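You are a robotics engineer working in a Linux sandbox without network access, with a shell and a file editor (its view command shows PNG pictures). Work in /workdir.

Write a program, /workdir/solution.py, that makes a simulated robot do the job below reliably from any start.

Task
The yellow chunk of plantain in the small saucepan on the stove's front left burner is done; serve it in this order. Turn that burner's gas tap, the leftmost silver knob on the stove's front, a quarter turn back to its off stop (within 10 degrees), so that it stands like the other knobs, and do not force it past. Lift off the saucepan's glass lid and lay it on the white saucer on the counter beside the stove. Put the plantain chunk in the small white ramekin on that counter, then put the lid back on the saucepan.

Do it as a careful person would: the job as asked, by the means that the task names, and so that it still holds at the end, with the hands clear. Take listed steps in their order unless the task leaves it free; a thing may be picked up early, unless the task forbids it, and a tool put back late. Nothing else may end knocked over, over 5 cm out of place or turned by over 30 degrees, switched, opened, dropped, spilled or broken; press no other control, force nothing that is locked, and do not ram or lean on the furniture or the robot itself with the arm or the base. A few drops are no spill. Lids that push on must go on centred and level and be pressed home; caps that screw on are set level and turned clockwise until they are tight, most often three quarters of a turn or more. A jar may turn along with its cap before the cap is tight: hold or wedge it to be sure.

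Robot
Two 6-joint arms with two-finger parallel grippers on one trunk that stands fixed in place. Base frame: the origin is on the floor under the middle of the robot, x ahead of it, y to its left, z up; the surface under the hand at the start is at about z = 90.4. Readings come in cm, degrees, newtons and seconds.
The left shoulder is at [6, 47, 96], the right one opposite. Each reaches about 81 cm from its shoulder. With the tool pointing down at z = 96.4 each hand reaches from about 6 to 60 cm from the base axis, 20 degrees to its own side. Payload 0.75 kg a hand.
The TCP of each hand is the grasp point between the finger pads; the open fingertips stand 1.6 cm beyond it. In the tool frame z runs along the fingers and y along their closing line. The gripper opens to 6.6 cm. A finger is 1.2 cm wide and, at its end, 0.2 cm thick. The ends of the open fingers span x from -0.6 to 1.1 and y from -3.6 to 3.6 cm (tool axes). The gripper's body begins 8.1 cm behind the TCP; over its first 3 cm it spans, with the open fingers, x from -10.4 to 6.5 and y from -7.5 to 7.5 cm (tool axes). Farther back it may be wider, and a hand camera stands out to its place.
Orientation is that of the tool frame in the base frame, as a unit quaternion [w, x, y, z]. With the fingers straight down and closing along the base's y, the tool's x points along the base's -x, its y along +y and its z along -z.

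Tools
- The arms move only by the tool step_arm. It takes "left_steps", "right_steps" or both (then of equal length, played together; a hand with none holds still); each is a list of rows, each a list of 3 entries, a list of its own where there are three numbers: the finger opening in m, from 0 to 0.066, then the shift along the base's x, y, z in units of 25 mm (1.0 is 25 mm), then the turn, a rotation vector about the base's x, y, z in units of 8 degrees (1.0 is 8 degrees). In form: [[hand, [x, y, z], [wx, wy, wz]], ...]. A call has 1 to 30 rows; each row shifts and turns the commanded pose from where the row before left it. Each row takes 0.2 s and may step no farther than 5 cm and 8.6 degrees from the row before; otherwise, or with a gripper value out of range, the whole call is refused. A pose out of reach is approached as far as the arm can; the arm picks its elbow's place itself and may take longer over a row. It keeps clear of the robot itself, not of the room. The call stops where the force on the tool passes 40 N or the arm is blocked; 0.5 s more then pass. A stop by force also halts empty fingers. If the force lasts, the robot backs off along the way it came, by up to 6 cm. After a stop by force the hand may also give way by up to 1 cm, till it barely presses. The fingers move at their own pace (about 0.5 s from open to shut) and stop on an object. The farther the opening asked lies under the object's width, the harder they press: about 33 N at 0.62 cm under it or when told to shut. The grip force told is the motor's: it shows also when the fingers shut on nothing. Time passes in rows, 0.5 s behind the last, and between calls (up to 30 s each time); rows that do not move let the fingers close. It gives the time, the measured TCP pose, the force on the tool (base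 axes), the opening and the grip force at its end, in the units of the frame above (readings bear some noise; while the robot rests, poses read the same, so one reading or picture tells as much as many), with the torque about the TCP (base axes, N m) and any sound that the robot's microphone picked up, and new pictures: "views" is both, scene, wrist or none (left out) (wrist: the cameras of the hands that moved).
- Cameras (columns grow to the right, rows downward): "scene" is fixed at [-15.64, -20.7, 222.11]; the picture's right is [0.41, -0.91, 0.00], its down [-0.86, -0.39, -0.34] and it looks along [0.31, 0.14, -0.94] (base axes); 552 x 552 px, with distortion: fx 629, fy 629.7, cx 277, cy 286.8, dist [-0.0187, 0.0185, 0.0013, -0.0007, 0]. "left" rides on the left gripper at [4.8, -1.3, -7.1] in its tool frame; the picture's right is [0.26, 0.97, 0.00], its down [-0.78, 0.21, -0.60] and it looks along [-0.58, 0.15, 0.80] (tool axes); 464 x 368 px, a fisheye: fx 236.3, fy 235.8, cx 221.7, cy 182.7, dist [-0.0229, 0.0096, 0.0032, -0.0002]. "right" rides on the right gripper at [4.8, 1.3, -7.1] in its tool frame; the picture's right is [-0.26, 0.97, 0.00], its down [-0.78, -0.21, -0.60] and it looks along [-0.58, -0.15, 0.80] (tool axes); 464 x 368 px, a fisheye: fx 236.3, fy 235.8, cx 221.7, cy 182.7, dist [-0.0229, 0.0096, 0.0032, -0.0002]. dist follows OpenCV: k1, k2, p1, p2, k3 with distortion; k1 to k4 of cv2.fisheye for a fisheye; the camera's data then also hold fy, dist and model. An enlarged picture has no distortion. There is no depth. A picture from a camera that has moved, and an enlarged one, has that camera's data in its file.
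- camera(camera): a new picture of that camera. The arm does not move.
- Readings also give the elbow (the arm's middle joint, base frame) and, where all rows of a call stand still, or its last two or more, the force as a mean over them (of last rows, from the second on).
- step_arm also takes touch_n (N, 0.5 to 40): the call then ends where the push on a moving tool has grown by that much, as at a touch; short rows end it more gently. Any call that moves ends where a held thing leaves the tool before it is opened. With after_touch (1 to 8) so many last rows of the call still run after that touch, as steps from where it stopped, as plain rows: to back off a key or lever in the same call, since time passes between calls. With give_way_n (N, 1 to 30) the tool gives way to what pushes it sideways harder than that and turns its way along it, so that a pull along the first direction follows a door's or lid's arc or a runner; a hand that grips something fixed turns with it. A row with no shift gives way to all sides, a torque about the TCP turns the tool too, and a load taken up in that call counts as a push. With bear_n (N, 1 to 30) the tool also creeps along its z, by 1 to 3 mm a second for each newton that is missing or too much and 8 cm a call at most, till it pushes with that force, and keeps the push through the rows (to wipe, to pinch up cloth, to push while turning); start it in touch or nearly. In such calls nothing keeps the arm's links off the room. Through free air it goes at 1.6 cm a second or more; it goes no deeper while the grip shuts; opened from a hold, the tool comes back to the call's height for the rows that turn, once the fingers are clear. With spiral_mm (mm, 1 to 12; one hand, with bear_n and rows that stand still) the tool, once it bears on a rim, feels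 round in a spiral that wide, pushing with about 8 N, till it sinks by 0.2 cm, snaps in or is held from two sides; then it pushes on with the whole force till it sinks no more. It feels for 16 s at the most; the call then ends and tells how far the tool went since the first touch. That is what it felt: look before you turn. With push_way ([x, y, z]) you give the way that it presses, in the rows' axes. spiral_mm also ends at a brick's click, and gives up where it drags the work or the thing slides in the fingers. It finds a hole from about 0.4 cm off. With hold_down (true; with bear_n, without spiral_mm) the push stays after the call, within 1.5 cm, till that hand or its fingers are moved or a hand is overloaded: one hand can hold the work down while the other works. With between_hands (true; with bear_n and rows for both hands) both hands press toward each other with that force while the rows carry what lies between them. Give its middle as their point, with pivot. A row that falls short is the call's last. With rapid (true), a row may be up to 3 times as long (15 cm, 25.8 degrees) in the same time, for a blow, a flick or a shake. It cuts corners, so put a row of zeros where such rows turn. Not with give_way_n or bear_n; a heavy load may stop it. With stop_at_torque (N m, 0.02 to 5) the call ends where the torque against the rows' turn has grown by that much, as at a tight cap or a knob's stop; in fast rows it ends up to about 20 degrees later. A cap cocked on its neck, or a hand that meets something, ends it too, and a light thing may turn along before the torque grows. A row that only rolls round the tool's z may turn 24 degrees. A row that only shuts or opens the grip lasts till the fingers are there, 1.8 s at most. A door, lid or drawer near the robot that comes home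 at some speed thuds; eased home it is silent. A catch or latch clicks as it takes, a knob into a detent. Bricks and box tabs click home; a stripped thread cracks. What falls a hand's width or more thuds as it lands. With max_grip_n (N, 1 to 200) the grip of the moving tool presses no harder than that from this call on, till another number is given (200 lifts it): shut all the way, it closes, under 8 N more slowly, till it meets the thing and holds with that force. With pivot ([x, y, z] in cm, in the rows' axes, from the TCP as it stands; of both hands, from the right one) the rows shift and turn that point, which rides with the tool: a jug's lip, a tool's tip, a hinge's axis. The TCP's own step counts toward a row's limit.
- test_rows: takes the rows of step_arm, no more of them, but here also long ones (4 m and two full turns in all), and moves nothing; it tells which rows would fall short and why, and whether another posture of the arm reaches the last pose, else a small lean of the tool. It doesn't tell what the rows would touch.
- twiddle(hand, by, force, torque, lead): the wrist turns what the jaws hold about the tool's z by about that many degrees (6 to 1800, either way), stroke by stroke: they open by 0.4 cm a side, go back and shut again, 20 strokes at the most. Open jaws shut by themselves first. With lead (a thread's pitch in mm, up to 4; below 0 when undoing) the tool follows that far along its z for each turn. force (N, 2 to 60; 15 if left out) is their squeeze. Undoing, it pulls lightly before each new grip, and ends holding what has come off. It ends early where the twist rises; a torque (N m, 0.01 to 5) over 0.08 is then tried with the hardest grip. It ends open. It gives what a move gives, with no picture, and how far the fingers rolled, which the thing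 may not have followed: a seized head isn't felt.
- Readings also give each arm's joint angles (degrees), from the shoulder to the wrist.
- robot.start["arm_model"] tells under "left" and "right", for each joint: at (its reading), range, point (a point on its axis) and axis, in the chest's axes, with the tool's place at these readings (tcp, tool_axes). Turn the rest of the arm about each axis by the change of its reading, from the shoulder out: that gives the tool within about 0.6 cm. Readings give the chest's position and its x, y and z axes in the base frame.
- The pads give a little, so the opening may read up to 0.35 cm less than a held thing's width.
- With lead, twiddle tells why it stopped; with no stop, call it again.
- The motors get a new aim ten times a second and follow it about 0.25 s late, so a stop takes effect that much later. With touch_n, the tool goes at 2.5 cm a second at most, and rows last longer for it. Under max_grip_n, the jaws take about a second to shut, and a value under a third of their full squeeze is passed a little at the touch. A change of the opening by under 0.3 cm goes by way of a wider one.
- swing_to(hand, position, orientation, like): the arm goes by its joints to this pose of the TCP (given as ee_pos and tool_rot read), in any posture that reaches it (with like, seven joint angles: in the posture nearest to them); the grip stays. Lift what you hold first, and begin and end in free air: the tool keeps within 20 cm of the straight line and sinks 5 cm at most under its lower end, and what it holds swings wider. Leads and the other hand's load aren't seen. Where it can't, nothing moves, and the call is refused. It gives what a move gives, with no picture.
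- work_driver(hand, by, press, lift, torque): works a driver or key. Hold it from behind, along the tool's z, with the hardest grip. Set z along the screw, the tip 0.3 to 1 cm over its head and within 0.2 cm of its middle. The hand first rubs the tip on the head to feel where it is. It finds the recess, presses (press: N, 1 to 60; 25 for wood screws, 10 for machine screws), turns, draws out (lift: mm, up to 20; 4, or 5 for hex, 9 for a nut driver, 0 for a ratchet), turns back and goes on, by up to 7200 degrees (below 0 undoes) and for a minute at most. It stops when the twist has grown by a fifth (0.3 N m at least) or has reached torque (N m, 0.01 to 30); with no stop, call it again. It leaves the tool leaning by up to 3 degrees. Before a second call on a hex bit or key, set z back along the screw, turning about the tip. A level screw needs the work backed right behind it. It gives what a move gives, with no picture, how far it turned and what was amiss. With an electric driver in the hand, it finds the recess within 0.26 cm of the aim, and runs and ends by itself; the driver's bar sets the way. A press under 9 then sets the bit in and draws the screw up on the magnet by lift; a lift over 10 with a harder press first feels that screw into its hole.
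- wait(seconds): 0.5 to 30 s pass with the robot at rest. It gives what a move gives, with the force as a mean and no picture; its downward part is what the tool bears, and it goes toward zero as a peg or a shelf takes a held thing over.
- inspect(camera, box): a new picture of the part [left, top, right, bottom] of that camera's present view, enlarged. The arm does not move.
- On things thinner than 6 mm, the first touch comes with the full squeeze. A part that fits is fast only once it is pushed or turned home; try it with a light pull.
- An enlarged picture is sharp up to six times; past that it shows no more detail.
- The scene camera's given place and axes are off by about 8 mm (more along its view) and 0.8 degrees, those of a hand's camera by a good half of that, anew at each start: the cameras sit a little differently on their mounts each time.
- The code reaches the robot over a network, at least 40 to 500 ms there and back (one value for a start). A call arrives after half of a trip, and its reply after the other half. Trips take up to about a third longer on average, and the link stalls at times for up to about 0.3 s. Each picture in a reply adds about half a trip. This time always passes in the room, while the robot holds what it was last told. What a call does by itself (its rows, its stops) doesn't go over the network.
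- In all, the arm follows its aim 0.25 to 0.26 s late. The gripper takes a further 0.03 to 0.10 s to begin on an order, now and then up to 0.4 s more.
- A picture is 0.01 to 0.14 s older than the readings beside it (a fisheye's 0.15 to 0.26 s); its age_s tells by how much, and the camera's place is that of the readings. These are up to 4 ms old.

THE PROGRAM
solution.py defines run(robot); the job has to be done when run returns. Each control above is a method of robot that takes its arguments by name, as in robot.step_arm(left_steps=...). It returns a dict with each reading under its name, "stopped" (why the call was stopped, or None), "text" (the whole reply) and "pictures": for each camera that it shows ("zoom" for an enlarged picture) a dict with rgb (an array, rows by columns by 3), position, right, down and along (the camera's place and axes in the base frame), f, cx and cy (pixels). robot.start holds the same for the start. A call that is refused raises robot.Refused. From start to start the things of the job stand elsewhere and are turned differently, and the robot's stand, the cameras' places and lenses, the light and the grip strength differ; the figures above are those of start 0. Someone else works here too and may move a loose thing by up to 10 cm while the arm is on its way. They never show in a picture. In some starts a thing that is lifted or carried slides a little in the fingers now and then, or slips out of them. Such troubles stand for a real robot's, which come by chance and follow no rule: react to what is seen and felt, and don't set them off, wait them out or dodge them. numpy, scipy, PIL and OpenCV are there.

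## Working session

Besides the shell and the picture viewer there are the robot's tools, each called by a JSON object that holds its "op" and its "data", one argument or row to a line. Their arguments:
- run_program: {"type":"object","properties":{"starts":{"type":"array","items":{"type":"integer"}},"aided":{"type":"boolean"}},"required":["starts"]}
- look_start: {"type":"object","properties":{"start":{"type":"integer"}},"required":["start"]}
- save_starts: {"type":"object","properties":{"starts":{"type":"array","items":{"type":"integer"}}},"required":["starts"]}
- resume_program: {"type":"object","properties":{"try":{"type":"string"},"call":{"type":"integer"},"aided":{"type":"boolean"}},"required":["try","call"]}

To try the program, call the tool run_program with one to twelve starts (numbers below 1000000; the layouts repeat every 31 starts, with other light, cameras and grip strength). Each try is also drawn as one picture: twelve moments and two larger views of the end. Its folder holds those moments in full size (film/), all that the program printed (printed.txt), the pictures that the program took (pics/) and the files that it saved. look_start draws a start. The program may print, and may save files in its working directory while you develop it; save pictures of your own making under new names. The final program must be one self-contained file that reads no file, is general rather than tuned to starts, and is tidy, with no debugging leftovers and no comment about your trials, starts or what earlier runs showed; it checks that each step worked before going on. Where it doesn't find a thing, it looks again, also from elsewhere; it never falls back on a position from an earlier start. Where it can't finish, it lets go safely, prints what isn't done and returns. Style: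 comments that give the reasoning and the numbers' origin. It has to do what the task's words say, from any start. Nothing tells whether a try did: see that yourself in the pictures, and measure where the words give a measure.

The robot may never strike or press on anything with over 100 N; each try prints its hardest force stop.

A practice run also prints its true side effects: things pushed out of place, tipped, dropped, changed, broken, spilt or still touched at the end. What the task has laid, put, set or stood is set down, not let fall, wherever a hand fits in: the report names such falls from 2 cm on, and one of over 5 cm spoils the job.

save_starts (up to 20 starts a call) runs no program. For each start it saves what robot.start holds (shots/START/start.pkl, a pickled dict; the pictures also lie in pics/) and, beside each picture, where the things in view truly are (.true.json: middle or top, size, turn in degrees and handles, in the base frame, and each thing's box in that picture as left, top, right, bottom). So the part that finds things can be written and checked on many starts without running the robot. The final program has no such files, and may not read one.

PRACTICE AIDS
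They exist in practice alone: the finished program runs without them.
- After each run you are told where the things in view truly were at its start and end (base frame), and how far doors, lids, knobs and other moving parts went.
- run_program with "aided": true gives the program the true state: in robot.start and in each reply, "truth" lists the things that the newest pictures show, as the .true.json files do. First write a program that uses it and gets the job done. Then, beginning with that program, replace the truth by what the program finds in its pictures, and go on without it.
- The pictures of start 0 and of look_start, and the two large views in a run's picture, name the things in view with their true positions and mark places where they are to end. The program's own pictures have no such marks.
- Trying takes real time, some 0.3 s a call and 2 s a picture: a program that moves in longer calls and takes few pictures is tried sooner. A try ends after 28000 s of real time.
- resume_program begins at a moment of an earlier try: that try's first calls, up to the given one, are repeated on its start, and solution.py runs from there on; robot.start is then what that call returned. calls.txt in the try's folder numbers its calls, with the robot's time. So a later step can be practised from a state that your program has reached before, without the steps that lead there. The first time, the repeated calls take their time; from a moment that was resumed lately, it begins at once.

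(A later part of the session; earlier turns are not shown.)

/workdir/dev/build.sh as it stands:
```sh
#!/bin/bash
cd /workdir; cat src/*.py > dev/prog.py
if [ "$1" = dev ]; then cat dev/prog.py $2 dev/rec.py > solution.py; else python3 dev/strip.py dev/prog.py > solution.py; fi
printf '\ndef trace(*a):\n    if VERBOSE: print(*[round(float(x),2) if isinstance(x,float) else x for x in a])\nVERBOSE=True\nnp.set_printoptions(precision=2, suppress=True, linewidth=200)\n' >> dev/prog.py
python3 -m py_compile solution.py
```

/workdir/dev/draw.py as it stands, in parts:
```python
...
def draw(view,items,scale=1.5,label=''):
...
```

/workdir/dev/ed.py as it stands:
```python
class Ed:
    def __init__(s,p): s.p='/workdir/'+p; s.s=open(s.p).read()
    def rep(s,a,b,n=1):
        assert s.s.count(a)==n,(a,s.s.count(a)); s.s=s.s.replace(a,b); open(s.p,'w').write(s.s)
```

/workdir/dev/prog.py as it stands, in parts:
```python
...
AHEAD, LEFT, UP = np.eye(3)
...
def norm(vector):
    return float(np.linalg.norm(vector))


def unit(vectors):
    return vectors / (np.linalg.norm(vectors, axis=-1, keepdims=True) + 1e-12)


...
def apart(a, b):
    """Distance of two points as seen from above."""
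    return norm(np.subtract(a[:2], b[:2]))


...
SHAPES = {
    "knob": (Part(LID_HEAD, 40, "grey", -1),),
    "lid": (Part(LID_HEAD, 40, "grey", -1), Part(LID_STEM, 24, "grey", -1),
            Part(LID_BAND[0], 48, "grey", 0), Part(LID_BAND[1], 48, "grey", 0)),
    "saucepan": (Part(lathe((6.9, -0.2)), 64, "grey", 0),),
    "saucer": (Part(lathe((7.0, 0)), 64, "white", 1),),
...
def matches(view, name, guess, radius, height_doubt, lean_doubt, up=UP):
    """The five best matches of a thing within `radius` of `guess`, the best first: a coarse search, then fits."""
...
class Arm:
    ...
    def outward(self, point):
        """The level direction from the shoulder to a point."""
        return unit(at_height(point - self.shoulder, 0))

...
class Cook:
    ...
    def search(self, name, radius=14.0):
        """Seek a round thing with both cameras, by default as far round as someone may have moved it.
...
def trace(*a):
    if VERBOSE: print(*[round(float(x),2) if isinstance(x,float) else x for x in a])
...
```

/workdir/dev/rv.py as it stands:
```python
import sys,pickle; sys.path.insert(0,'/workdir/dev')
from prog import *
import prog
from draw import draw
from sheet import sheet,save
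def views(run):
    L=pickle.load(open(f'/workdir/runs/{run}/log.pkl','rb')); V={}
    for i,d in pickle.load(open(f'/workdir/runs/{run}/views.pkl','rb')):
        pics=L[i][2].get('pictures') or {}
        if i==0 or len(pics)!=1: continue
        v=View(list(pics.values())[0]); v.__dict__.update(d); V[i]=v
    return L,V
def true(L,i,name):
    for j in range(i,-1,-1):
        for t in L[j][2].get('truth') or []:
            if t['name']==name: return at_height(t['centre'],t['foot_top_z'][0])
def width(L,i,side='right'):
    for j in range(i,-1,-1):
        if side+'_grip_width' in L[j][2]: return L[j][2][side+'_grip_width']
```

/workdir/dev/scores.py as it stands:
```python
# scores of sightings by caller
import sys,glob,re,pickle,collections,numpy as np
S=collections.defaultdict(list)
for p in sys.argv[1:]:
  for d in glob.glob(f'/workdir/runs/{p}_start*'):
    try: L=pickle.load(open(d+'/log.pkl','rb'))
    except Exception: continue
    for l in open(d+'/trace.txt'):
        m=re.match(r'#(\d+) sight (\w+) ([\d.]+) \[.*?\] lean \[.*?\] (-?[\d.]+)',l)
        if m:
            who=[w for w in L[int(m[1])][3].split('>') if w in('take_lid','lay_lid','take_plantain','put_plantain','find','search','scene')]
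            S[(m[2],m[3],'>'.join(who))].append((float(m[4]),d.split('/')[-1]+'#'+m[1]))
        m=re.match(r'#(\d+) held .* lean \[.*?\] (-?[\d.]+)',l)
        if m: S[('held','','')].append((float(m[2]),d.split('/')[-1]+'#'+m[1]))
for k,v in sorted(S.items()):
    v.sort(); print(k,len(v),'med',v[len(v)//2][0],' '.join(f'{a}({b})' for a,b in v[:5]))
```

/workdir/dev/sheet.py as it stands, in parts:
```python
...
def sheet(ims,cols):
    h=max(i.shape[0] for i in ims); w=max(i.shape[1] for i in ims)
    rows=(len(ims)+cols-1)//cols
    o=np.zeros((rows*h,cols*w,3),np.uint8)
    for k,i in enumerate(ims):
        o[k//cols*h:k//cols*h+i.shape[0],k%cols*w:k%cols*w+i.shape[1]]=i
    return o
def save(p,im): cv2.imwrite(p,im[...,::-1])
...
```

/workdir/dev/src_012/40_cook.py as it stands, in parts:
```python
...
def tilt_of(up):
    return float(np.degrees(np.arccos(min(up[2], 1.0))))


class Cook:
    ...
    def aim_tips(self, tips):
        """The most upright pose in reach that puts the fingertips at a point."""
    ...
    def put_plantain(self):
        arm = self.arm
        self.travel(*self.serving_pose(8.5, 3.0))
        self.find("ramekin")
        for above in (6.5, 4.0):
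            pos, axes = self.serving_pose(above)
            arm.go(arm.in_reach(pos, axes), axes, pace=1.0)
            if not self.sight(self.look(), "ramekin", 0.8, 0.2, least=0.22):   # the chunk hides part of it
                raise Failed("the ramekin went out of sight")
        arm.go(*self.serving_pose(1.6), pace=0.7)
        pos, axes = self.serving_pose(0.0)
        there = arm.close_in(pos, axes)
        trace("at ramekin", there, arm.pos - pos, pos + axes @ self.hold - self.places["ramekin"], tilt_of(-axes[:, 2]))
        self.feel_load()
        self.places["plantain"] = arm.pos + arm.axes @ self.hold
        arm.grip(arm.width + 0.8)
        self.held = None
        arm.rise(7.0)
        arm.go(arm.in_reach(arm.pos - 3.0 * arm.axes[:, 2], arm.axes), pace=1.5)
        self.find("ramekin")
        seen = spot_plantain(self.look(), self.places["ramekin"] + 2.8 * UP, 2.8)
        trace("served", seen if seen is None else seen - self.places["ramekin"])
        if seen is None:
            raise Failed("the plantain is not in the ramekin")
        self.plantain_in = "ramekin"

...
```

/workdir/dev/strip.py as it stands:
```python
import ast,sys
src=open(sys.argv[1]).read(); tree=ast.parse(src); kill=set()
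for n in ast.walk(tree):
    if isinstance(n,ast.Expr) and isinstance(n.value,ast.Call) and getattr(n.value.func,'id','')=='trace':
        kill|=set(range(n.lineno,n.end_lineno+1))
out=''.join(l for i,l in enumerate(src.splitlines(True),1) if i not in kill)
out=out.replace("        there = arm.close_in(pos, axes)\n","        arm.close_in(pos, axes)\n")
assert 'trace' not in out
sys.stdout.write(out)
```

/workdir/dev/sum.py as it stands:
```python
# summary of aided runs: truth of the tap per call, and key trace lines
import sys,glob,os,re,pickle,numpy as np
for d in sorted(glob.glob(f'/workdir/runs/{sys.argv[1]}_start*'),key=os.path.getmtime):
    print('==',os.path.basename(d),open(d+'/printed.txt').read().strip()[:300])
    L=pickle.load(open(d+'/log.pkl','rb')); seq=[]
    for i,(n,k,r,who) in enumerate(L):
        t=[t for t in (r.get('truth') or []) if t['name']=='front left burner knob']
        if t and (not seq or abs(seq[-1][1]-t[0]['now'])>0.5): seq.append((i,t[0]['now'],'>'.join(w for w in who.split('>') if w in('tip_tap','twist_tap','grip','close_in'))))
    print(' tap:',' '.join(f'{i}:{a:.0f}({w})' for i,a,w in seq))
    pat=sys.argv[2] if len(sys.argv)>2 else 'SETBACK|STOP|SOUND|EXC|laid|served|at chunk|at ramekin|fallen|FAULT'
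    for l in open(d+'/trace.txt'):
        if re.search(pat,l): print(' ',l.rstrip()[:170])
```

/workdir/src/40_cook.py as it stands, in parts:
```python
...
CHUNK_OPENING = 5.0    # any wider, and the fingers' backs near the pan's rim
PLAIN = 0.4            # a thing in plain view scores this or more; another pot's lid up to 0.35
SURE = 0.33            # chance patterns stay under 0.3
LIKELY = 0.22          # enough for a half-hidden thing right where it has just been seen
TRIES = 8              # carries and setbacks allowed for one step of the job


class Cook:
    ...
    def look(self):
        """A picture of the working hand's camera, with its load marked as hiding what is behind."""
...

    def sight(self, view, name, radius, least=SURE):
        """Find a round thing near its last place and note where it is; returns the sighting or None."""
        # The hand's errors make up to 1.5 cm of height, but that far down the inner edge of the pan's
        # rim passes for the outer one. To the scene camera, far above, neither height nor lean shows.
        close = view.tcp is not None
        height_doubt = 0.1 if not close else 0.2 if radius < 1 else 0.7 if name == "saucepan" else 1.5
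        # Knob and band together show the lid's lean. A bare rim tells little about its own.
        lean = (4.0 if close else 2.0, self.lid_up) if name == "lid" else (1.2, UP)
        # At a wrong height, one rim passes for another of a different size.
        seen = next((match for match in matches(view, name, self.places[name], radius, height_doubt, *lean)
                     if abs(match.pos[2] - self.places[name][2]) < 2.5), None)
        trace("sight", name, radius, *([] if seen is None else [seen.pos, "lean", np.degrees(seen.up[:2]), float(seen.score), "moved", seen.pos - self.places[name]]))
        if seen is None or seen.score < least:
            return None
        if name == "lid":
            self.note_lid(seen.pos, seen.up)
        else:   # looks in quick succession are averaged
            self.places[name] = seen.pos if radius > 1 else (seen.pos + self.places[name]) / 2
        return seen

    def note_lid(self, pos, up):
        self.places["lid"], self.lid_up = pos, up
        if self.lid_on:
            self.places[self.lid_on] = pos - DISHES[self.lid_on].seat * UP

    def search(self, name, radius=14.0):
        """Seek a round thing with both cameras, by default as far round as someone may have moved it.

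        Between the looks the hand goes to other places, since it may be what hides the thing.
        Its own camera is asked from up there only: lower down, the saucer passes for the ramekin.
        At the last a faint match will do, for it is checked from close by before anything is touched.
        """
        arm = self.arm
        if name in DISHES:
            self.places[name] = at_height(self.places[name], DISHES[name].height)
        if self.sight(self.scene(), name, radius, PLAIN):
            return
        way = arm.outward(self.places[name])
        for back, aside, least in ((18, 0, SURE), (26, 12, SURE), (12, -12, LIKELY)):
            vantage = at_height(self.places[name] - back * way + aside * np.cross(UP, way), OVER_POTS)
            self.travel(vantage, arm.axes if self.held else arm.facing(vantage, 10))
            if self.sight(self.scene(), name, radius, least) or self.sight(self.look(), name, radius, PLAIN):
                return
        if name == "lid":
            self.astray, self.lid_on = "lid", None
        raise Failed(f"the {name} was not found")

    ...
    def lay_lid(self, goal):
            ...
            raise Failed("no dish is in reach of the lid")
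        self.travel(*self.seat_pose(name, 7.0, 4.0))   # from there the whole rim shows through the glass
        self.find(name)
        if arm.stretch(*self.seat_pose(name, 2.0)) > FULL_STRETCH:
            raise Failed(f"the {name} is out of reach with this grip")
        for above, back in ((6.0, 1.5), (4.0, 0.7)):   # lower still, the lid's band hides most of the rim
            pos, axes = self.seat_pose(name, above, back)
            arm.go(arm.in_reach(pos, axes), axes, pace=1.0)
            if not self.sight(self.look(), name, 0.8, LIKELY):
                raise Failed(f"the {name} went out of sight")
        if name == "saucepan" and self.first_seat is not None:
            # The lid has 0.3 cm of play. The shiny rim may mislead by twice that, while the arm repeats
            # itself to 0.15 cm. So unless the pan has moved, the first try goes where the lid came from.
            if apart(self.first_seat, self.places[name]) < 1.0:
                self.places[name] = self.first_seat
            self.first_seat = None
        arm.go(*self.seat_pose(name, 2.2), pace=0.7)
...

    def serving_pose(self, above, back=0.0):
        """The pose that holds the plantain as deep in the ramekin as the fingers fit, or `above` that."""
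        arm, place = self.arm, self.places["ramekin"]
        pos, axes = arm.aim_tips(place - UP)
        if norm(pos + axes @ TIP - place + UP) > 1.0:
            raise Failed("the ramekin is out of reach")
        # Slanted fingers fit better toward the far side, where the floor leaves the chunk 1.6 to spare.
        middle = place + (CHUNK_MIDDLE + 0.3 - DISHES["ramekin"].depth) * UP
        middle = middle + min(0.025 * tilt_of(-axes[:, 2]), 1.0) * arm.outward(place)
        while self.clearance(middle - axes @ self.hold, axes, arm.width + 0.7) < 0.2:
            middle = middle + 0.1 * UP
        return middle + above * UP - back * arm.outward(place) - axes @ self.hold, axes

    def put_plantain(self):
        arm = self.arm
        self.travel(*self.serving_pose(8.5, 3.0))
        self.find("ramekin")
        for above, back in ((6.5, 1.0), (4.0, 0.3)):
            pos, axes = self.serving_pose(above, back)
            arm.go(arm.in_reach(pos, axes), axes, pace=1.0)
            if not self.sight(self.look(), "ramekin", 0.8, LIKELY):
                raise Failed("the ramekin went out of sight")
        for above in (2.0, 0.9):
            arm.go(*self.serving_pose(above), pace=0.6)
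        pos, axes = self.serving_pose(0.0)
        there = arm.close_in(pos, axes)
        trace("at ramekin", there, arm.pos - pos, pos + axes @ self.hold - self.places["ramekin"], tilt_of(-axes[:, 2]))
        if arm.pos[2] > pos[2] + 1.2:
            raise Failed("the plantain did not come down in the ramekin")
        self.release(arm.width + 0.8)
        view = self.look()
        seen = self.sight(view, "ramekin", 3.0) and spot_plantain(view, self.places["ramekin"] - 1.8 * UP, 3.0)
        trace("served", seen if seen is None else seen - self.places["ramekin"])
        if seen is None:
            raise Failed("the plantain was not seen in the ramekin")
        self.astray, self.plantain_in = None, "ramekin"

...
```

View /tmp/a.png

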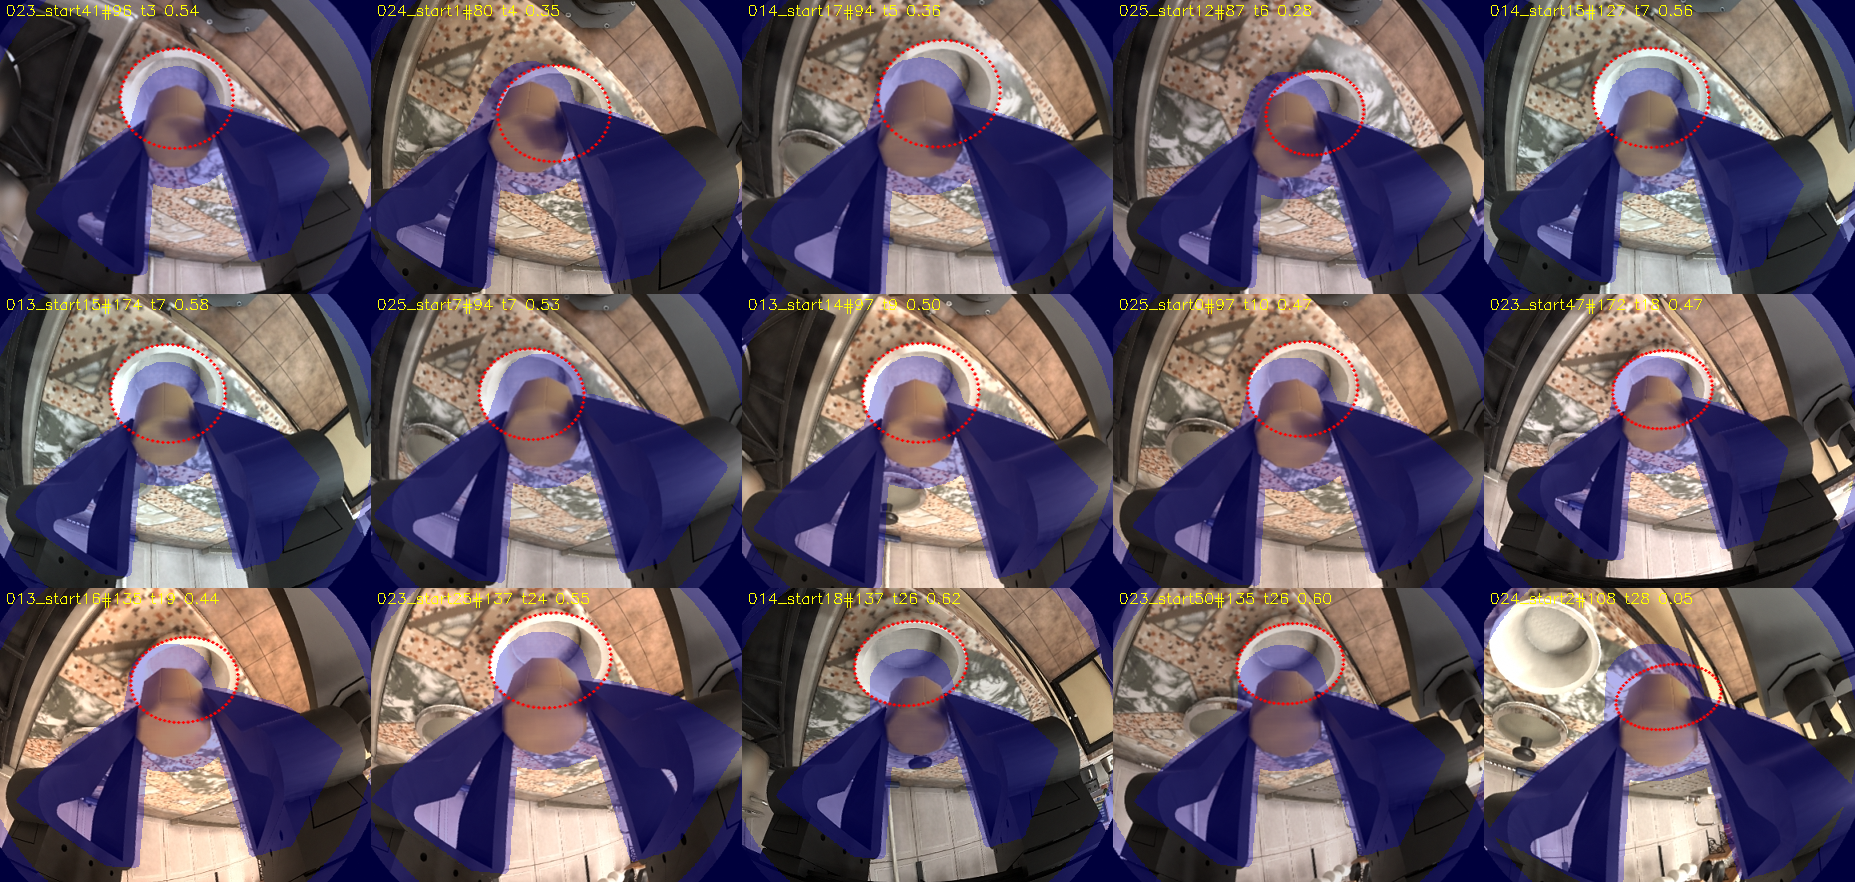

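```bash
cd /workdir/dev && grep -n "sight lid\|SETB\|mount\|plan" ../runs/024_start4/trace.txt | head -16 | cut -c1-140; cat > t18.py <<'EOF'
from t4 import *
ims=[]
for run,i in (('024_start4',63),('024_start4',80),('025_start7',122),('024_start4',95),('025_start0',9),('023_start25',68)):
    L,V=views(run); T=open(f'../runs/{run}/trace.txt').read(); v=V[i]
    m=re.search(r'#%d sight (\w+) [\d.]+ \[(.*?)\] lean \[(.*?)\] (-?[\d.]+)'%i,T); items=[]
    if m:
        l=np.radians(np.array(m[3].split(),float)); items=[(SHAPES[m[1]],np.array(m[2].split(),float),unit(np.r_[l,1]),(255,0,0))]
    if 'held' in ''.join(re.findall(r'#%d held'%i,T)): v.free[:]=1
    ims.append(draw(v,items,1.3,f'{run}#{i}'))
save('/tmp/a.png',sheet(ims,3))
EOF
python3 t18.py
```

```text
1:#0 FAULTS ['giveup-put_plantain']
2:#1 sight lid 18.00 [ 54.72 -21.18 104.96] lean [-1.68  0.73] 0.57 moved [6.72 9.82 0.01]
4:#8 mount right [ 0.59 -0.98 -0.66] 0.78
8:#15 plan right 41 [(inf, 'right'), (49.6, 'right'), (inf, 'left'), (inf, 'left')]
9:#21 sight lid 3.00 [ 53.39 -20.88 104.61] lean [1.47 0.54] 0.48 moved [-0.52 -0.04 -0.35]
10:#23 sight lid 3.00 [ 53.53 -20.81 104.74] lean [0.09 0.  ] 0.54 moved [-0.06  0.   -0.04]
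11:#25 sight lid 3.00 [ 53.56 -20.74 104.74] lean [-0.01  0.14] 0.56 moved [ 0.02  0.07 -0.01]
22:#48 sight lid 3.00 [46.03  7.44 99.34] lean [0.44 0.35] 0.53 moved [ 0.07 -0.02  0.01]
24:#48 plan left 35 [(inf, 'right'), (35, 'left')]
25:#52 mount left [-0.32  0.48  0.06] 0.89
26:#59 sight lid 3.00 [ 45.56   7.25 100.15] lean [0.3 1.5] 0.54 moved [-0.47 -0.19  0.82]
27:#61 sight lid 3.00 [ 45.71   7.42 100.09] lean [-0.09  0.4 ] 0.45 moved [ 0.12 -0.02  0.03]
28:#63 sight lid 3.00 [ 45.75   7.49 100.06] lean [ 0.05 -0.38] 0.31 moved [ 0.05  0.03 -0.01]
29:#64 sight lid 14.00 [ 45.29   1.11 100.07] lean [ 0.48 -0.63] 0.06 moved [-0.41 -6.35 -0.  ]
30:#65 sight lid 14.00 [ 45.73   7.51 100.02] lean [ 0.17 -0.4 ] 0.33 moved [ 0.03  0.05 -0.05]
31:#71 sight lid 14.00 [ 46.37   7.42 100.08] lean [-0.86  0.29] 0.57 moved [ 0.67 -0.04  0.  ]
```

View /tmp/a.png

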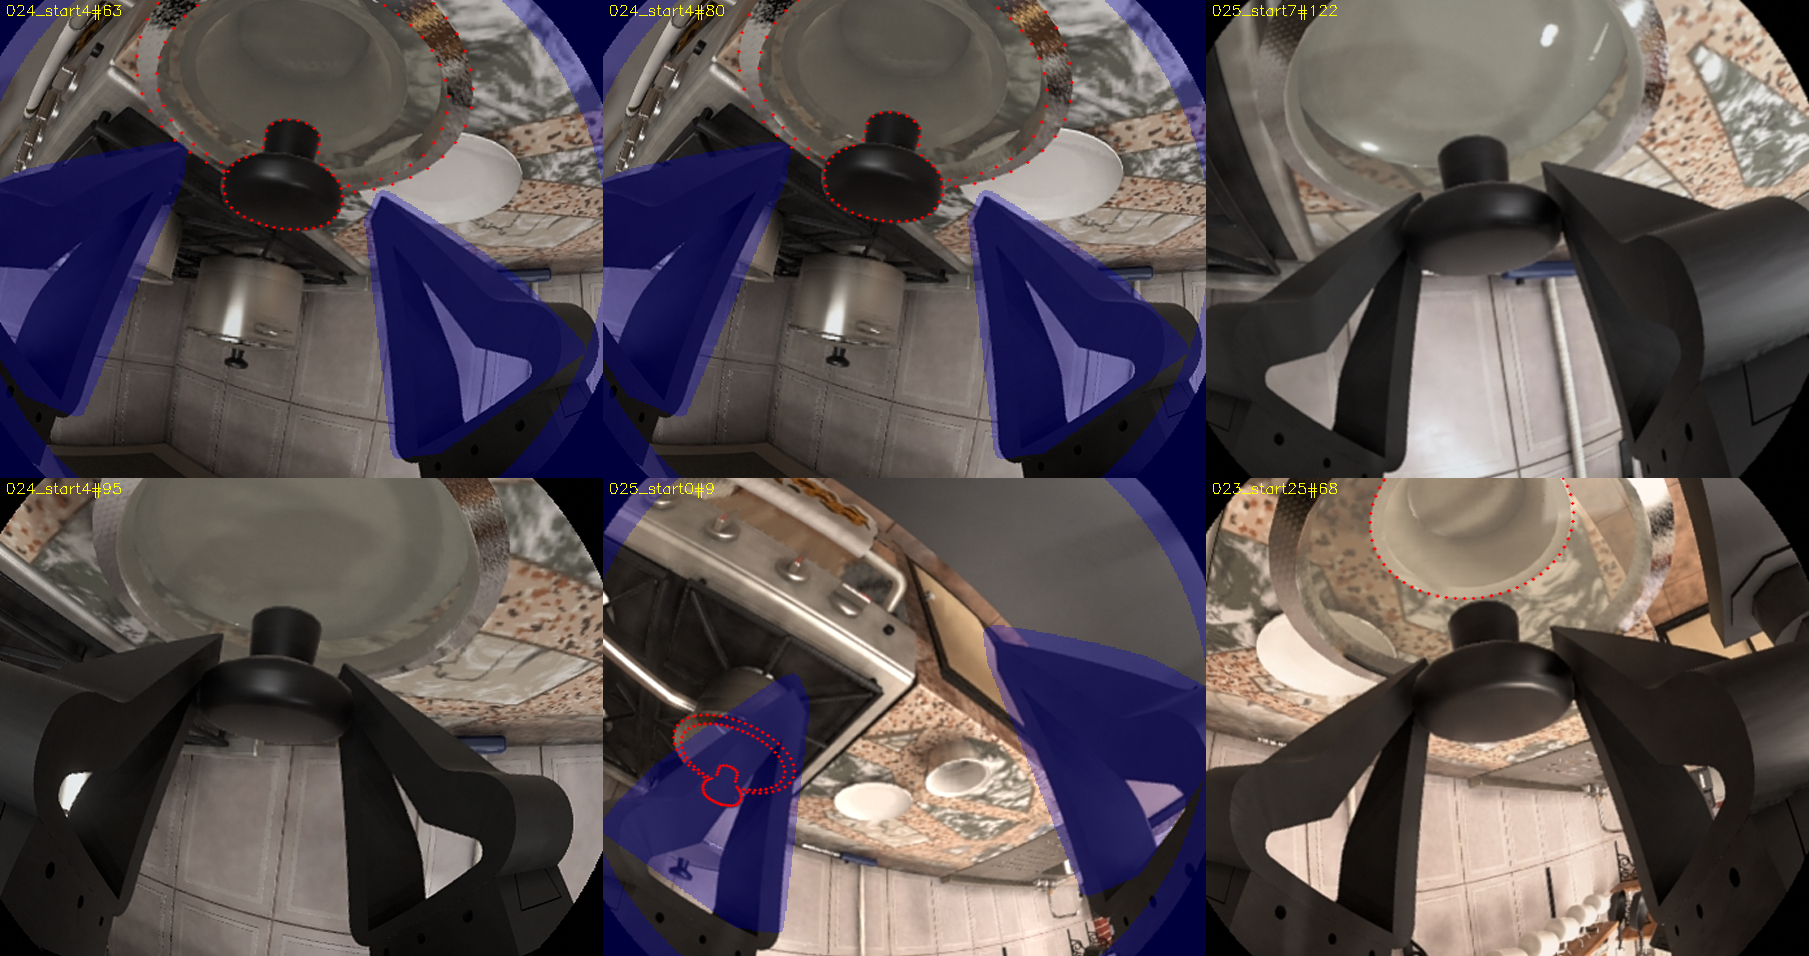

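```bash
cd /workdir/dev && cat > t19.py <<'EOF'
from t4 import *
import glob,os,collections
from multiprocessing import Pool
def one(d):
    run=os.path.basename(d); L,V=views(run); T=open(d+'/trace.txt').read(); out=[]; rng=np.random.default_rng(1)
    for m in re.finditer(r'#(\d+) sight (\w+) (0.80|3.00) \[(.*?)\] lean \[.*?\] (-?[\d.]+)',T):
        i=int(m[1]); name=m[2]
        if float(m[5])<0.3 or i not in V: continue
        v=V[i]; p=np.array(m[4].split(),float)
        a=rng.uniform(0,6.3); r=rng.uniform(4.5,8); g=p+r*np.array([np.cos(a),np.sin(a),0])
        lean=4.0 if name=='lid' else 1.2
        if m[3]=='0.80': out.append((name,0.8,matches(v,name,g,0.8,0.2,lean)[0].score))
        else:
            hd=0.7 if name=='saucepan' else 1.5
            for rad in (1.0,3.0):
                s=matches(v,name,g,rad,hd,lean)[0]
                if apart(s.pos,p)>1.5: out.append((name,rad,s.score))
    return out
if __name__=='__main__':
    R=sum(Pool(2).map(one,sum([glob.glob(f'/workdir/runs/{p}_start*') for p in ('013','014','023','024')],[])),[])
    S=collections.defaultdict(list)
    for n,r,s in R: S[n,r].append(s)
    for k,v in sorted(S.items()): print(k,len(v),'med %.2f'%np.median(v),np.sort(v)[-6:])
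EOF
time OMP_NUM_THREADS=1 timeout 570 python3 t19.py
```

```text
('lid', 1.0) 173 med -0.02 [0.05 0.05 0.05 0.07 0.09 0.1 ]
('lid', 3.0) 165 med 0.03 [0.17 0.18 0.2  0.21 0.21 0.26]
('ramekin', 0.8) 51 med -0.09 [-0.    0.    0.    0.    0.    0.08]
('ramekin', 1.0) 38 med -0.02 [0.03 0.04 0.04 0.05 0.05 0.07]
('ramekin', 3.0) 37 med 0.01 [0.07 0.09 0.1  0.1  0.15 0.29]
('saucepan', 0.8) 28 med 0.01 [0.05 0.06 0.06 0.07 0.08 0.1 ]
('saucepan', 1.0) 28 med 0.03 [0.07 0.08 0.09 0.12 0.12 0.14]
('saucepan', 3.0) 26 med 0.08 [0.14 0.15 0.15 0.18 0.18 0.19]
('saucer', 0.8) 26 med -0.05 [0.05 0.05 0.06 0.06 0.07 0.08]
('saucer', 1.0) 14 med -0.04 [-0.03 -0.03 -0.02  0.01  0.03  0.17]
('saucer', 3.0) 12 med 0.03 [0.03 0.03 0.09 0.1  0.14 0.14]
real	2m40.558s
user	4m53.365s
sys	0m12.397s
```

```bash
cd /workdir && python3 - <<'EOF'
import sys; sys.path.insert(0,'dev')
from ed import Ed
e=Ed('src/40_cook.py')
a=e.s.index('        # At a wrong height, one rim passes'); b=e.s.index('        if name == "lid":\n            self.note_lid(seen.pos')
e.rep(e.s[a:b],'''        for seen in matches(view, name, self.places[name], radius, height_doubt, *lean):
            off = seen.pos - self.places[name]
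            trace("sight", name, radius, seen.pos, "lean", np.degrees(seen.up[:2]), float(seen.score), "moved", off)
            # At a wrong height, one rim passes for another of a different size.
            if abs(off[2]) < 2.5 and seen.score > (least or np.interp(norm(off[:2]), (0.8, 2.0), (FAINT, SURE))):
                break
        else:
            return None
''')
e.rep('''    def sight(self, view, name, radius, least=SURE):
        """Find a round thing near its last place and note where it is; returns the sighting or None."""
''','''    def sight(self, view, name, radius, least=None):
        """Find a round thing near its last place and note where it is; returns the sighting or None.

        Unless a `least` score is asked, the nearer to that place it is, the fainter it may be.
        """
''')
e.rep('''PLAIN = 0.4            # a thing in plain view scores this or more; another pot's lid up to 0.35
SURE = 0.33            # chance patterns stay under 0.3
LIKELY = 0.22          # enough for a half-hidden thing right where it has just been seen
''','''# Scores of a match (see `contrast`).
PLAIN = 0.4            # a thing in plain view scores this or more; another pot's lid up to 0.35
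SURE = 0.33            # the best chance pattern of a whole counter stays under 0.3
LIKELY = 0.22          # a half-hidden thing still scores this
FAINT = 0.15           # the best chance pattern within 1 cm of a given place stays under this
''')
e.rep('''TRIES = 8              # carries and setbacks allowed for one step of the job
''','')
e.rep('''# Scores of a match''','''TRIES = 8              # carries and setbacks allowed for one step of the job
# Scores of a match''')
e.rep("self.sight(self.look(), name, 0.8, LIKELY)","self.sight(self.look(), name, 0.8)")
e.rep('''self.sight(self.look(), "ramekin", 0.8, LIKELY)''','''self.sight(self.look(), "ramekin", 0.8)''')
e.rep("((18, 0, SURE), (26, 12, SURE), (12, -12, LIKELY))","((18, 0, SURE), (3, -9, SURE), (24, 12, LIKELY))")
e.rep("def serving_pose(self, above, back=0.0):","def serving_pose(self, above):")
e.rep('''        middle = middle + min(0.025 * tilt_of(-axes[:, 2]), 1.0) * arm.outward(place)
''','''        middle = middle + min(0.025 * tilt, 1.0) * arm.outward(place)
''')
e.rep('''        pos, axes = arm.aim_tips(place - UP)
''','''        pos, axes = arm.aim_tips(place - UP)
        tilt = tilt_of(-axes[:, 2])
''')
e.rep('''        return middle + above * UP - back * arm.outward(place) - axes @ self.hold, axes
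''','''        back = 0.012 * tilt * max(above - 2.0, 0.0)   # keeps the rim between the load and the picture's edge
        return middle + above * UP - back * arm.outward(place) - axes @ self.hold, axes
''')
e.rep("self.serving_pose(8.5, 3.0)","self.serving_pose(8.5)")
e.rep('''        for above, back in ((6.5, 1.0), (4.0, 0.3)):
            pos, axes = self.serving_pose(above, back)
''','''        for above in (6.5, 4.0):
            pos, axes = self.serving_pose(above)
''')
EOF
cd dev && python3 mkfault.py 12:blind 1:blind,move-put_plantain-ramekin/-6/7 4:move-put_plantain-ramekin/6/-6 25:move-lay_lid-ramekin/-6/7 && cd .. && dev/build.sh dev dev/fault.py
```

```text
(no output)
```

{"op": "run_program", "data": {
  "starts": [12,1,4,25],
  "aided": true
}}

```text
start 12: the program ran to its end; ended at 233 s after 136 calls; force stops 0; side effects: none; picture: runs/026_start12/film.png
truly, at the start (base frame, cm): front left burner knob middle [28.1, -37.4, 85.4], turned to 90.0 degrees (shut 0.0, open 160.0); saucepan lid middle [43.5, -40.8, 103.0], turned -90.0 degrees; saucer middle [56.3, -7.4, 90.9], turned 100.0 degrees; fried plantain chunk middle [43.5, -40.8, 95.3], turned -90.0 degrees; ramekin middle [39.2, -8.5, 92.5], turned -120.0 degrees; saucepan middle [41.1, -46.7, 97.5], turned -112.0 degrees; stew pot lid middle [47.5, -69.0, 104.3], turned -90.0 degrees; back left burner knob middle [28.1, -44.9, 85.4], turned to 0.0 degrees (shut 0.0, open 160.0); oven knob middle [28.1, -55.0, 85.4], turned to 0.0 degrees (shut 0.0, open 210.0); stew pot middle [47.5, -69.0, 97.7], turned -30.0 degrees; spark button middle [28.5, -31.0, 85.1], slid to -0.0 (shut 0.0, open 0.4); back right burner knob middle [28.1, -64.8, 85.4], turned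 to 0.0 degrees (shut 0.0, open 160.0); tall pot lid middle [68.5, -41.8, 108.0], turned -90.0 degrees; front right burner knob middle [28.1, -72.6, 85.4], turned to 0.0 degrees (shut 0.0, open 160.0); tall pot middle [68.5, -41.8, 99.6], turned -70.0 degrees
truly, at the end (base frame, cm): front left burner knob middle [28.1, -37.4, 85.4], turned to 90.0 degrees (shut 0.0, open 160.0); saucepan lid middle [43.4, -40.9, 103.0], turned -89.0 degrees; saucer middle [56.4, -7.4, 90.9], turned 100.0 degrees; fried plantain chunk middle [39.4, -8.4, 92.1], turned -48.0 degrees; ramekin middle [39.2, -8.5, 92.5], turned -119.0 degrees; saucepan middle [41.1, -46.7, 97.5], turned -112.0 degrees; stew pot lid middle [47.5, -69.0, 104.3], turned -90.0 degrees; back left burner knob middle [28.1, -44.9, 85.4], turned to 0.0 degrees (shut 0.0, open 160.0); oven knob middle [28.1, -55.0, 85.4], turned to 0.0 degrees (shut 0.0, open 210.0); stew pot middle [47.5, -69.0, 97.7], turned -30.0 degrees; spark button middle [28.5, -31.0, 85.1], slid to -0.0 (shut 0.0, open 0.4); back right burner knob middle [28.1, -64.8, 85.4], turned to 0.0 degrees (shut 0.0, open 160.0); tall pot lid middle [68.5, -41.8, 108.0], turned -90.0 degrees; front right burner knob middle [28.1, -72.6, 85.4], turned to 0.0 degrees (shut 0.0, open 160.0); tall pot middle [68.5, -41.8, 99.6], turned -70.0 degrees
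truly, parts that move: front left burner knob turns from 0 (shut) to 160 (open) degrees: 90 at the start, 90 to 90 on the way, 90 at the end; back left burner knob turns from 0 (shut) to 160 (open) degrees: 0 at the start, 0 to 0 on the way, 0 at the end; oven knob turns from 0 (shut) to 210 (open) degrees: 0 at the start, 0 to 0 on the way, 0 at the end; spark button slides from 0 (shut) to 4 (open) mm: -0 at the start, -0 to -0 on the way, -0 at the end; back right burner knob turns from 0 (shut) to 160 (open) degrees: 0 at the start, 0 to 0 on the way, 0 at the end; front right burner knob turns from 0 (shut) to 160 (open) degrees: 0 at the start, 0 to 0 on the way, 0 at the end; oven door turns from 0 (shut) to 88 (open) degrees: -0 at the start, -0 to -0 on the way, -0 at the end; hood fan turns from 0 (shut) to 360 (open) degrees: 0 at the start, 0 to 0 on the way, 0 at the end

start 1: the program ran to its end; ended at 197 s after 131 calls; force stops 0; side effects: none; picture: runs/026_start1/film.png
truly, at the start (base frame, cm): front left burner knob middle [28.1, -32.4, 85.4], turned to 90.0 degrees (shut 0.0, open 160.0); saucepan lid middle [43.5, -35.8, 103.0], turned -90.0 degrees; saucer middle [55.7, -8.3, 90.9], turned 56.0 degrees; fried plantain chunk middle [43.5, -35.8, 95.3], turned -90.0 degrees; ramekin middle [36.6, -5.1, 92.5], turned -172.0 degrees; saucepan middle [41.1, -41.7, 97.5], turned -112.0 degrees; spark button middle [28.5, -26.0, 85.1], slid to -0.0 (shut 0.0, open 0.4); back left burner knob middle [28.1, -39.9, 85.4], turned to 0.0 degrees (shut 0.0, open 160.0); oven knob middle [28.1, -50.0, 85.4], turned to 0.0 degrees (shut 0.0, open 210.0); stew pot lid middle [47.5, -64.0, 104.3], turned -90.0 degrees;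 gas valve middle [20.0, -75.8, 116.8], turned to -0.0 degrees (shut 0.0, open 90.0); tall pot lid middle [68.5, -36.8, 108.0], turned -90.0 degrees
truly, at the end (base frame, cm): front left burner knob middle [28.1, -32.4, 85.4], turned to 90.0 degrees (shut 0.0, open 160.0); saucepan lid middle [43.5, -35.9, 103.0], turned -90.0 degrees; saucer middle [55.8, -8.3, 90.9], turned 56.0 degrees; fried plantain chunk middle [36.8, -5.1, 92.1], turned -52.0 degrees; ramekin middle [36.6, -5.1, 92.5], turned -172.0 degrees; saucepan middle [41.1, -41.7, 97.5], turned -112.0 degrees; back left burner knob middle [28.1, -39.9, 85.4], turned to 0.0 degrees (shut 0.0, open 160.0); spark button middle [28.5, -26.0, 85.1], slid to -0.0 (shut 0.0, open 0.4); oven knob middle [28.1, -50.0, 85.4], turned to 0.0 degrees (shut 0.0, open 210.0); stew pot lid middle [47.5, -64.0, 104.3], turned -90.0 degrees; gas valve middle [20.0, -75.8, 116.8], turned to -0.0 degrees (shut 0.0, open 90.0)
truly, parts that move: front left burner knob turns from 0 (shut) to 160 (open) degrees: 90 at the start, 90 to 90 on the way, 90 at the end; spark button slides from 0 (shut) to 4 (open) mm: -0 at the start, -0 to -0 on the way, -0 at the end; back left burner knob turns from 0 (shut) to 160 (open) degrees: 0 at the start, 0 to 0 on the way, 0 at the end; oven knob turns from 0 (shut) to 210 (open) degrees: 0 at the start, 0 to 0 on the way, 0 at the end; gas valve turns from 0 (shut) to 90 (open) degrees: -0 at the start, -0 to -0 on the way, -0 at the end; back right burner knob turns from 0 (shut) to 160 (open) degrees: 0 at the start, 0 to 0 on the way, 0 at the end; front right burner knob turns from 0 (shut) to 160 (open) degrees: 0 at the start, 0 to 0 on the way, 0 at the end; oven door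 turns from 0 (shut) to 88 (open) degrees: -0 at the start, -0 to -0 on the way, -0 at the end

start 4: the program ran to its end; ended at 329 s after 206 calls; force stops 0; side effects: none; picture: runs/026_start4/film.png
truly, at the start (base frame, cm): front left burner knob middle [38.1, -17.4, 85.4], turned to 90.0 degrees (shut 0.0, open 160.0); saucepan lid middle [53.5, -20.8, 103.0], turned -90.0 degrees; saucer middle [61.3, 11.4, 90.9], turned 1.0 degrees; fried plantain chunk middle [53.5, -20.8, 95.3], turned -90.0 degrees; ramekin middle [45.4, 7.1, 92.5], turned -106.0 degrees; saucepan middle [51.1, -26.7, 97.5], turned -112.0 degrees; back left burner knob middle [38.1, -24.9, 85.4], turned to 0.0 degrees (shut 0.0, open 160.0); spark button middle [38.5, -11.0, 85.1], slid to -0.0 (shut 0.0, open 0.4); oven knob middle [38.1, -35.0, 85.4], turned to 0.0 degrees (shut 0.0, open 210.0); gas valve middle [30.0, -60.8, 116.8], turned to -0.0 degrees (shut 0.0, open 90.0); back right burner knob middle [38.1, -44.8, 85.4], turned to 0.0 degrees (shut 0.0, open 160.0); stew pot lid middle [57.5, -49.0, 104.3], turned -90.0 degrees
truly, at the end (base frame, cm): front left burner knob middle [38.1, -17.4, 85.4], turned to 90.0 degrees (shut 0.0, open 160.0); saucepan lid middle [53.6, -20.7, 103.0], turned -93.0 degrees; saucer middle [61.3, 11.4, 90.9], turned 1.0 degrees; fried plantain chunk middle [46.4, 8.3, 92.1], turned -64.0 degrees; ramekin middle [45.4, 7.1, 92.5], turned -106.0 degrees; saucepan middle [51.1, -26.7, 97.5], turned -112.0 degrees; back left burner knob middle [38.1, -24.9, 85.4], turned to 0.0 degrees (shut 0.0, open 160.0); spark button middle [38.5, -11.0, 85.1], slid to -0.0 (shut 0.0, open 0.4); oven knob middle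 [38.1, -35.0, 85.4], turned to 0.0 degrees (shut 0.0, open 210.0); gas valve middle [30.0, -60.8, 116.8], turned to -0.0 degrees (shut 0.0, open 90.0); back right burner knob middle [38.1, -44.8, 85.4], turned to 0.0 degrees (shut 0.0, open 160.0); stew pot lid middle [57.5, -49.0, 104.3], turned -90.0 degrees
truly, parts that move: front left burner knob turns from 0 (shut) to 160 (open) degrees: 90 at the start, 90 to 90 on the way, 90 at the end; back left burner knob turns from 0 (shut) to 160 (open) degrees: 0 at the start, 0 to 0 on the way, 0 at the end; spark button slides from 0 (shut) to 4 (open) mm: -0 at the start, -0 to -0 on the way, -0 at the end; oven knob turns from 0 (shut) to 210 (open) degrees: 0 at the start, 0 to 0 on the way, 0 at the end; gas valve turns from 0 (shut) to 90 (open) degrees: -0 at the start, -0 to -0 on the way, -0 at the end; back right burner knob turns from 0 (shut) to 160 (open) degrees: 0 at the start, 0 to 0 on the way, 0 at the end; front right burner knob turns from 0 (shut) to 160 (open) degrees: 0 at the start, 0 to 0 on the way, 0 at the end; oven door turns from 0 (shut) to 88 (open) degrees: -0 at the start, -0 to -0 on the way, -0 at the end

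start 25: the program ran to its end; ended at 325 s after 238 calls; force stops 0; side effects: none; picture: runs/026_start25/film.png
truly, at the start (base frame, cm): front left burner knob middle [28.1, -17.4, 85.4], turned to 90.0 degrees (shut 0.0, open 160.0); saucepan lid middle [43.5, -20.8, 103.0], turned -90.0 degrees; saucer middle [54.8, 8.3, 90.9], turned 71.0 degrees; fried plantain chunk middle [43.5, -20.8, 95.3], turned -90.0 degrees; ramekin middle [35.0, 7.7, 92.5], turned -124.0 degrees; saucepan middle [41.1, -26.7, 97.5], turned -112.0 degrees; back left burner knob middle [28.1, -24.9, 85.4], turned to 0.0 degrees (shut 0.0, open 160.0); spark button middle [28.5, -11.0, 85.1], slid to -0.0 (shut 0.0, open 0.4); oven knob middle [28.1, -35.0, 85.4], turned to 0.0 degrees (shut 0.0, open 210.0); stew pot lid middle [47.5, -49.0, 104.3], turned -90.0 degrees; stew pot middle [47.5, -49.0, 97.7], turned -30.0 degrees; back right burner knob middle [28.1, -44.8, 85.4], turned to 0.0 degrees (shut 0.0, open 160.0); tall pot lid middle [68.5, -21.8, 108.0], turned -90.0 degrees; tall pot middle [68.5, -21.8, 99.6], turned -70.0 degrees; front right burner knob middle [28.1, -52.6, 85.4], turned to 0.0 degrees (shut 0.0, open 160.0)
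truly, at the end (base frame, cm): front left burner knob middle [28.1, -17.4, 85.4], turned to 90.0 degrees (shut 0.0, open 160.0); saucepan lid middle [43.5, -20.8, 103.0], turned -90.0 degrees; saucer middle [54.8, 8.3, 90.9], turned 71.0 degrees; fried plantain chunk middle [35.2, 8.7, 92.1], turned -65.0 degrees; ramekin middle [34.8, 7.6, 92.5], turned -126.0 degrees; saucepan middle [41.1, -26.7, 97.5], turned -112.0 degrees; back left burner knob middle [28.1, -24.9, 85.4], turned to 0.0 degrees (shut 0.0, open 160.0); spark button middle [28.5, -11.0, 85.1], slid to -0.0 (shut 0.0, open 0.4); oven knob middle [28.1, -35.0, 85.4], turned to 0.0 degrees (shut 0.0, open 210.0); stew pot lid middle [47.5, -49.0, 104.3], turned -90.0 degrees; stew pot middle [47.5, -49.0, 97.7], turned -30.0 degrees; back right burner knob middle [28.1, -44.8, 85.4], turned to 0.0 degrees (shut 0.0, open 160.0); tall pot lid middle [68.5, -21.8, 108.0], turned -90.0 degrees; tall pot middle [68.5, -21.8, 99.6], turned -70.0 degrees
truly, parts that move: front left burner knob turns from 0 (shut) to 160 (open) degrees: 90 at the start, 90 to 90 on the way, 90 at the end; back left burner knob turns from 0 (shut) to 160 (open) degrees: 0 at the start, 0 to 0 on the way, 0 at the end; spark button slides from 0 (shut) to 4 (open) mm: -0 at the start, -0 to -0 on the way, -0 at the end; oven knob turns from 0 (shut) to 210 (open) degrees: 0 at the start, 0 to 0 on the way, 0 at the end; back right burner knob turns from 0 (shut) to 160 (open) degrees: 0 at the start, 0 to 0 on the way, 0 at the end; front right burner knob turns from 0 (shut) to 160 (open) degrees: 0 at the start, 0 to 0 on the way, 0 at the end; oven door turns from 0 (shut) to 88 (open) degrees: -0 at the start, -0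 to -0 on the way, -0 at the end; hood fan turns from 0 (shut) to 360 (open) degrees: 0 at the start, 0 to 0 on the way, 0 at the end
```

```bash
cd /workdir && python3 dev/sum.py 026 'SETBACK|STOP|SOUND|EXC|laid|served|fallen|FAULT|sight ramekin (3|0)|at ramekin' | awk '!s[$1 $2 $3]++'
```

```text
== 026_start1 
 tap: 0:90()
  #0 FAULTS ['blind', 'move-put_plantain-ramekin/-6/7']
  #60 laid saucer [ 0.36 -0.02  0.13] [-0.19  0.57]
  #83 sight ramekin 3.00 [36.77 -5.31 95.08] lean [-0.06 -0.22] 0.41 moved [-0.12  1.66  0.48]
  #85 sight ramekin 0.80 [36.71 -5.25 95.08] lean [-0.16 -0.08] 0.46 moved [-0.06  0.06 -0.  ]
  #87 sight ramekin 0.80 [36.7  -5.2  95.01] lean [-0.28 -0.08] 0.41 moved [-0.04  0.08 -0.07]
  #90 at ramekin True [-0.01 -0.07  0.08] [ 0.06  0.08 -2.45] 4.00
  #95 sight ramekin 3.00 [36.77 -5.31 95.08] lean [-0.12  0.64] 0.53 moved [ 0.04 -0.07  0.03]
  #95 served [ 0.29  0.12 -1.8 ]
  #129 laid saucepan [-0.05 -0.21  0.1 ] [0.06 0.19]
== 026_start12 
  #0 FAULTS ['blind']
  #63 laid saucer [ 0.25 -0.05  0.07] [-0.19  0.8 ]
  #86 sight ramekin 3.00 [39.43 -8.37 94.47] lean [-0.28  0.51] 0.37 moved [-0.55  2.25 -0.61]
  #88 sight ramekin 0.80 [39.24 -8.35 94.76] lean [-0.54  0.91] 0.41 moved [-0.19  0.02  0.28]
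  #90 sight ramekin 0.80 [39.16 -8.25 94.96] lean [-0.47  0.4 ] 0.36 moved [-0.17  0.11  0.35]
  #94 at ramekin True [0.03 0.05 0.3 ] [ 0.07  0.08 -2.45] 4.00
  #99 sight ramekin 3.00 [39.26 -8.38 95.11] lean [-0.22  0.55] 0.49 moved [ 0.01 -0.08  0.33]
  #99 served [ 0.34  0.18 -1.8 ]
  #134 laid saucepan [-0.1  -0.17  0.07] [ 0.04 -0.08]
== 026_start4 
  #0 FAULTS ['move-put_plantain-ramekin/6/-6']
  #35 sight ramekin 3.00 [45.84  7.22 94.21] lean [-0.79 -0.58] 0.49 moved [-0.57  0.3  -0.65]
  #37 sight ramekin 0.80 [45.84  7.3  94.2 ] lean [-0.44 -0.33] 0.39 moved [-0.    0.07 -0.01]
  #39 sight ramekin 0.80 [45.84  7.27 94.26] lean [-0.14 -0.19] 0.37 moved [-0.    0.01  0.06]
  #48 laid ramekin [0.12 0.24 0.33] [0.49 0.36]
  #86 laid saucer [-0.11 -0.2   0.06] [1.01 0.28]
  #105 FAULT move-put_plantain-ramekin/6/-6
  #110 sight ramekin 3.00 [50.14 -0.74 94.22] lean [ 0.24 -0.5 ] 0.08 moved [-1.55 -2.25 -1.02]
  #111 SETBACK the ramekin was not where it had been
  #115 sight ramekin 3.00 [45.43  6.87 95.  ] lean [-0.78 -0.49] 0.59 moved [-0.47 -0.31  0.14]
  #117 sight ramekin 0.80 [45.35  6.81 94.8 ] lean [-0.6  -0.37] 0.55 moved [-0.07 -0.06 -0.2 ]
  #119 sight ramekin 0.80 [45.36  6.84 94.73] lean [-0.15 -0.79] 0.49 moved [-0.04  0.   -0.17]
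  #123 at ramekin False [ 0.02 -0.16 -1.11] [ 0.49  0.67 -0.85] 33.00
  #128 sight ramekin 3.00 [45.4   6.8  94.81] lean [-0.51  0.18] 0.61 moved [ 0.03 -0.04 -0.  ]
  #128 served [ 0.94  1.23 -1.8 ]
  #155 sight ramekin 3.00 [45.    7.3  95.59] lean [-0.08 -0.11] 0.47 moved [-0.4   0.49  0.78]
  #157 sight ramekin 0.80 [45.04  7.29 95.59] lean [-0.36  0.07] 0.51 moved [ 0.04 -0.01  0.  ]
  #159 sight ramekin 0.80 [45.1   7.26 95.5 ] lean [-0.17 -0.18] 0.39 moved [ 0.08 -0.03 -0.1 ]
  #168 laid ramekin [-0.07  0.01 -0.29] [ 0.22 -0.13]
  #204 laid saucepan [0.14 0.02 0.07] [-0.7  -0.24]
== 026_start25 
  #0 FAULTS ['move-lay_lid-ramekin/-6/7']
  #33 FAULT move-lay_lid-ramekin/-6/7
  #48 laid saucepan [ 0.08 -0.06  0.15] [-0.02  0.3 ]
  #67 sight ramekin 3.00 [30.56 15.54 96.27] lean [-0.79  0.44] -0.07 moved [2.53 1.2  1.4 ]
  #72 SETBACK the ramekin was not where it had been
  #76 sight ramekin 3.00 [34.78  7.66 95.51] lean [-0.49  0.33] 0.44 moved [0.72 0.29 0.65]
  #78 sight ramekin 0.80 [34.73  7.87 95.46] lean [0.13 0.38] 0.28 moved [-0.05  0.21 -0.05]
  #80 sight ramekin 0.80 [34.69  7.85 95.48] lean [-0.08  0.43] 0.25 moved [-0.06  0.09 -0.  ]
  #89 laid ramekin [ 0.05 -0.02 -0.13] [0.16 0.51]
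  #125 laid saucer [ 0.31  0.07 -0.06] [ 0.03 -1.3 ]
  #148 sight ramekin 3.00 [34.69  7.77 95.37] lean [-0.26  0.32] 0.45 moved [-0.27  0.38  0.59]
  #150 sight ramekin 0.80 [34.68  7.83 95.36] lean [-0.36 -0.1 ] 0.48 moved [-0.01  0.06 -0.01]
  #152 sight ramekin 0.80 [34.65  7.88 95.21] lean [-0.11 -0.43] 0.52 moved [-0.04  0.08 -0.16]
  #156 at ramekin True [-0.07 -0.03 -0.57] [ 0.27  0.51 -1.55] 23.00
  #161 sight ramekin 3.00 [34.49  7.63 95.44] lean [-0.12  0.15] 0.51 moved [-0.18 -0.2   0.15]
  #161 served [ 0.42  1.21 -1.8 ]
  #187 sight ramekin 3.00 [34.68  7.81 95.22] lean [-0.09 -0.06] 0.57 moved [ 0.19  0.18 -0.22]
  #189 sight ramekin 0.80 [34.7   7.63 95.16] lean [-0.22  0.06] 0.47 moved [ 0.02 -0.18 -0.06]
  #191 sight ramekin 0.80 [34.59  7.52 95.08] lean [-0.4   0.05] 0.50 moved [-0.1  -0.2  -0.11]
  #200 laid ramekin [ 0.3   0.05 -0.27] [ 1.15 -0.64]
  #236 laid saucepan [-0.07 -0.01  0.07] [-0.01  0.32]
```

```bash
cd /workdir && dev/build.sh dev
```

```text
(no output)
```

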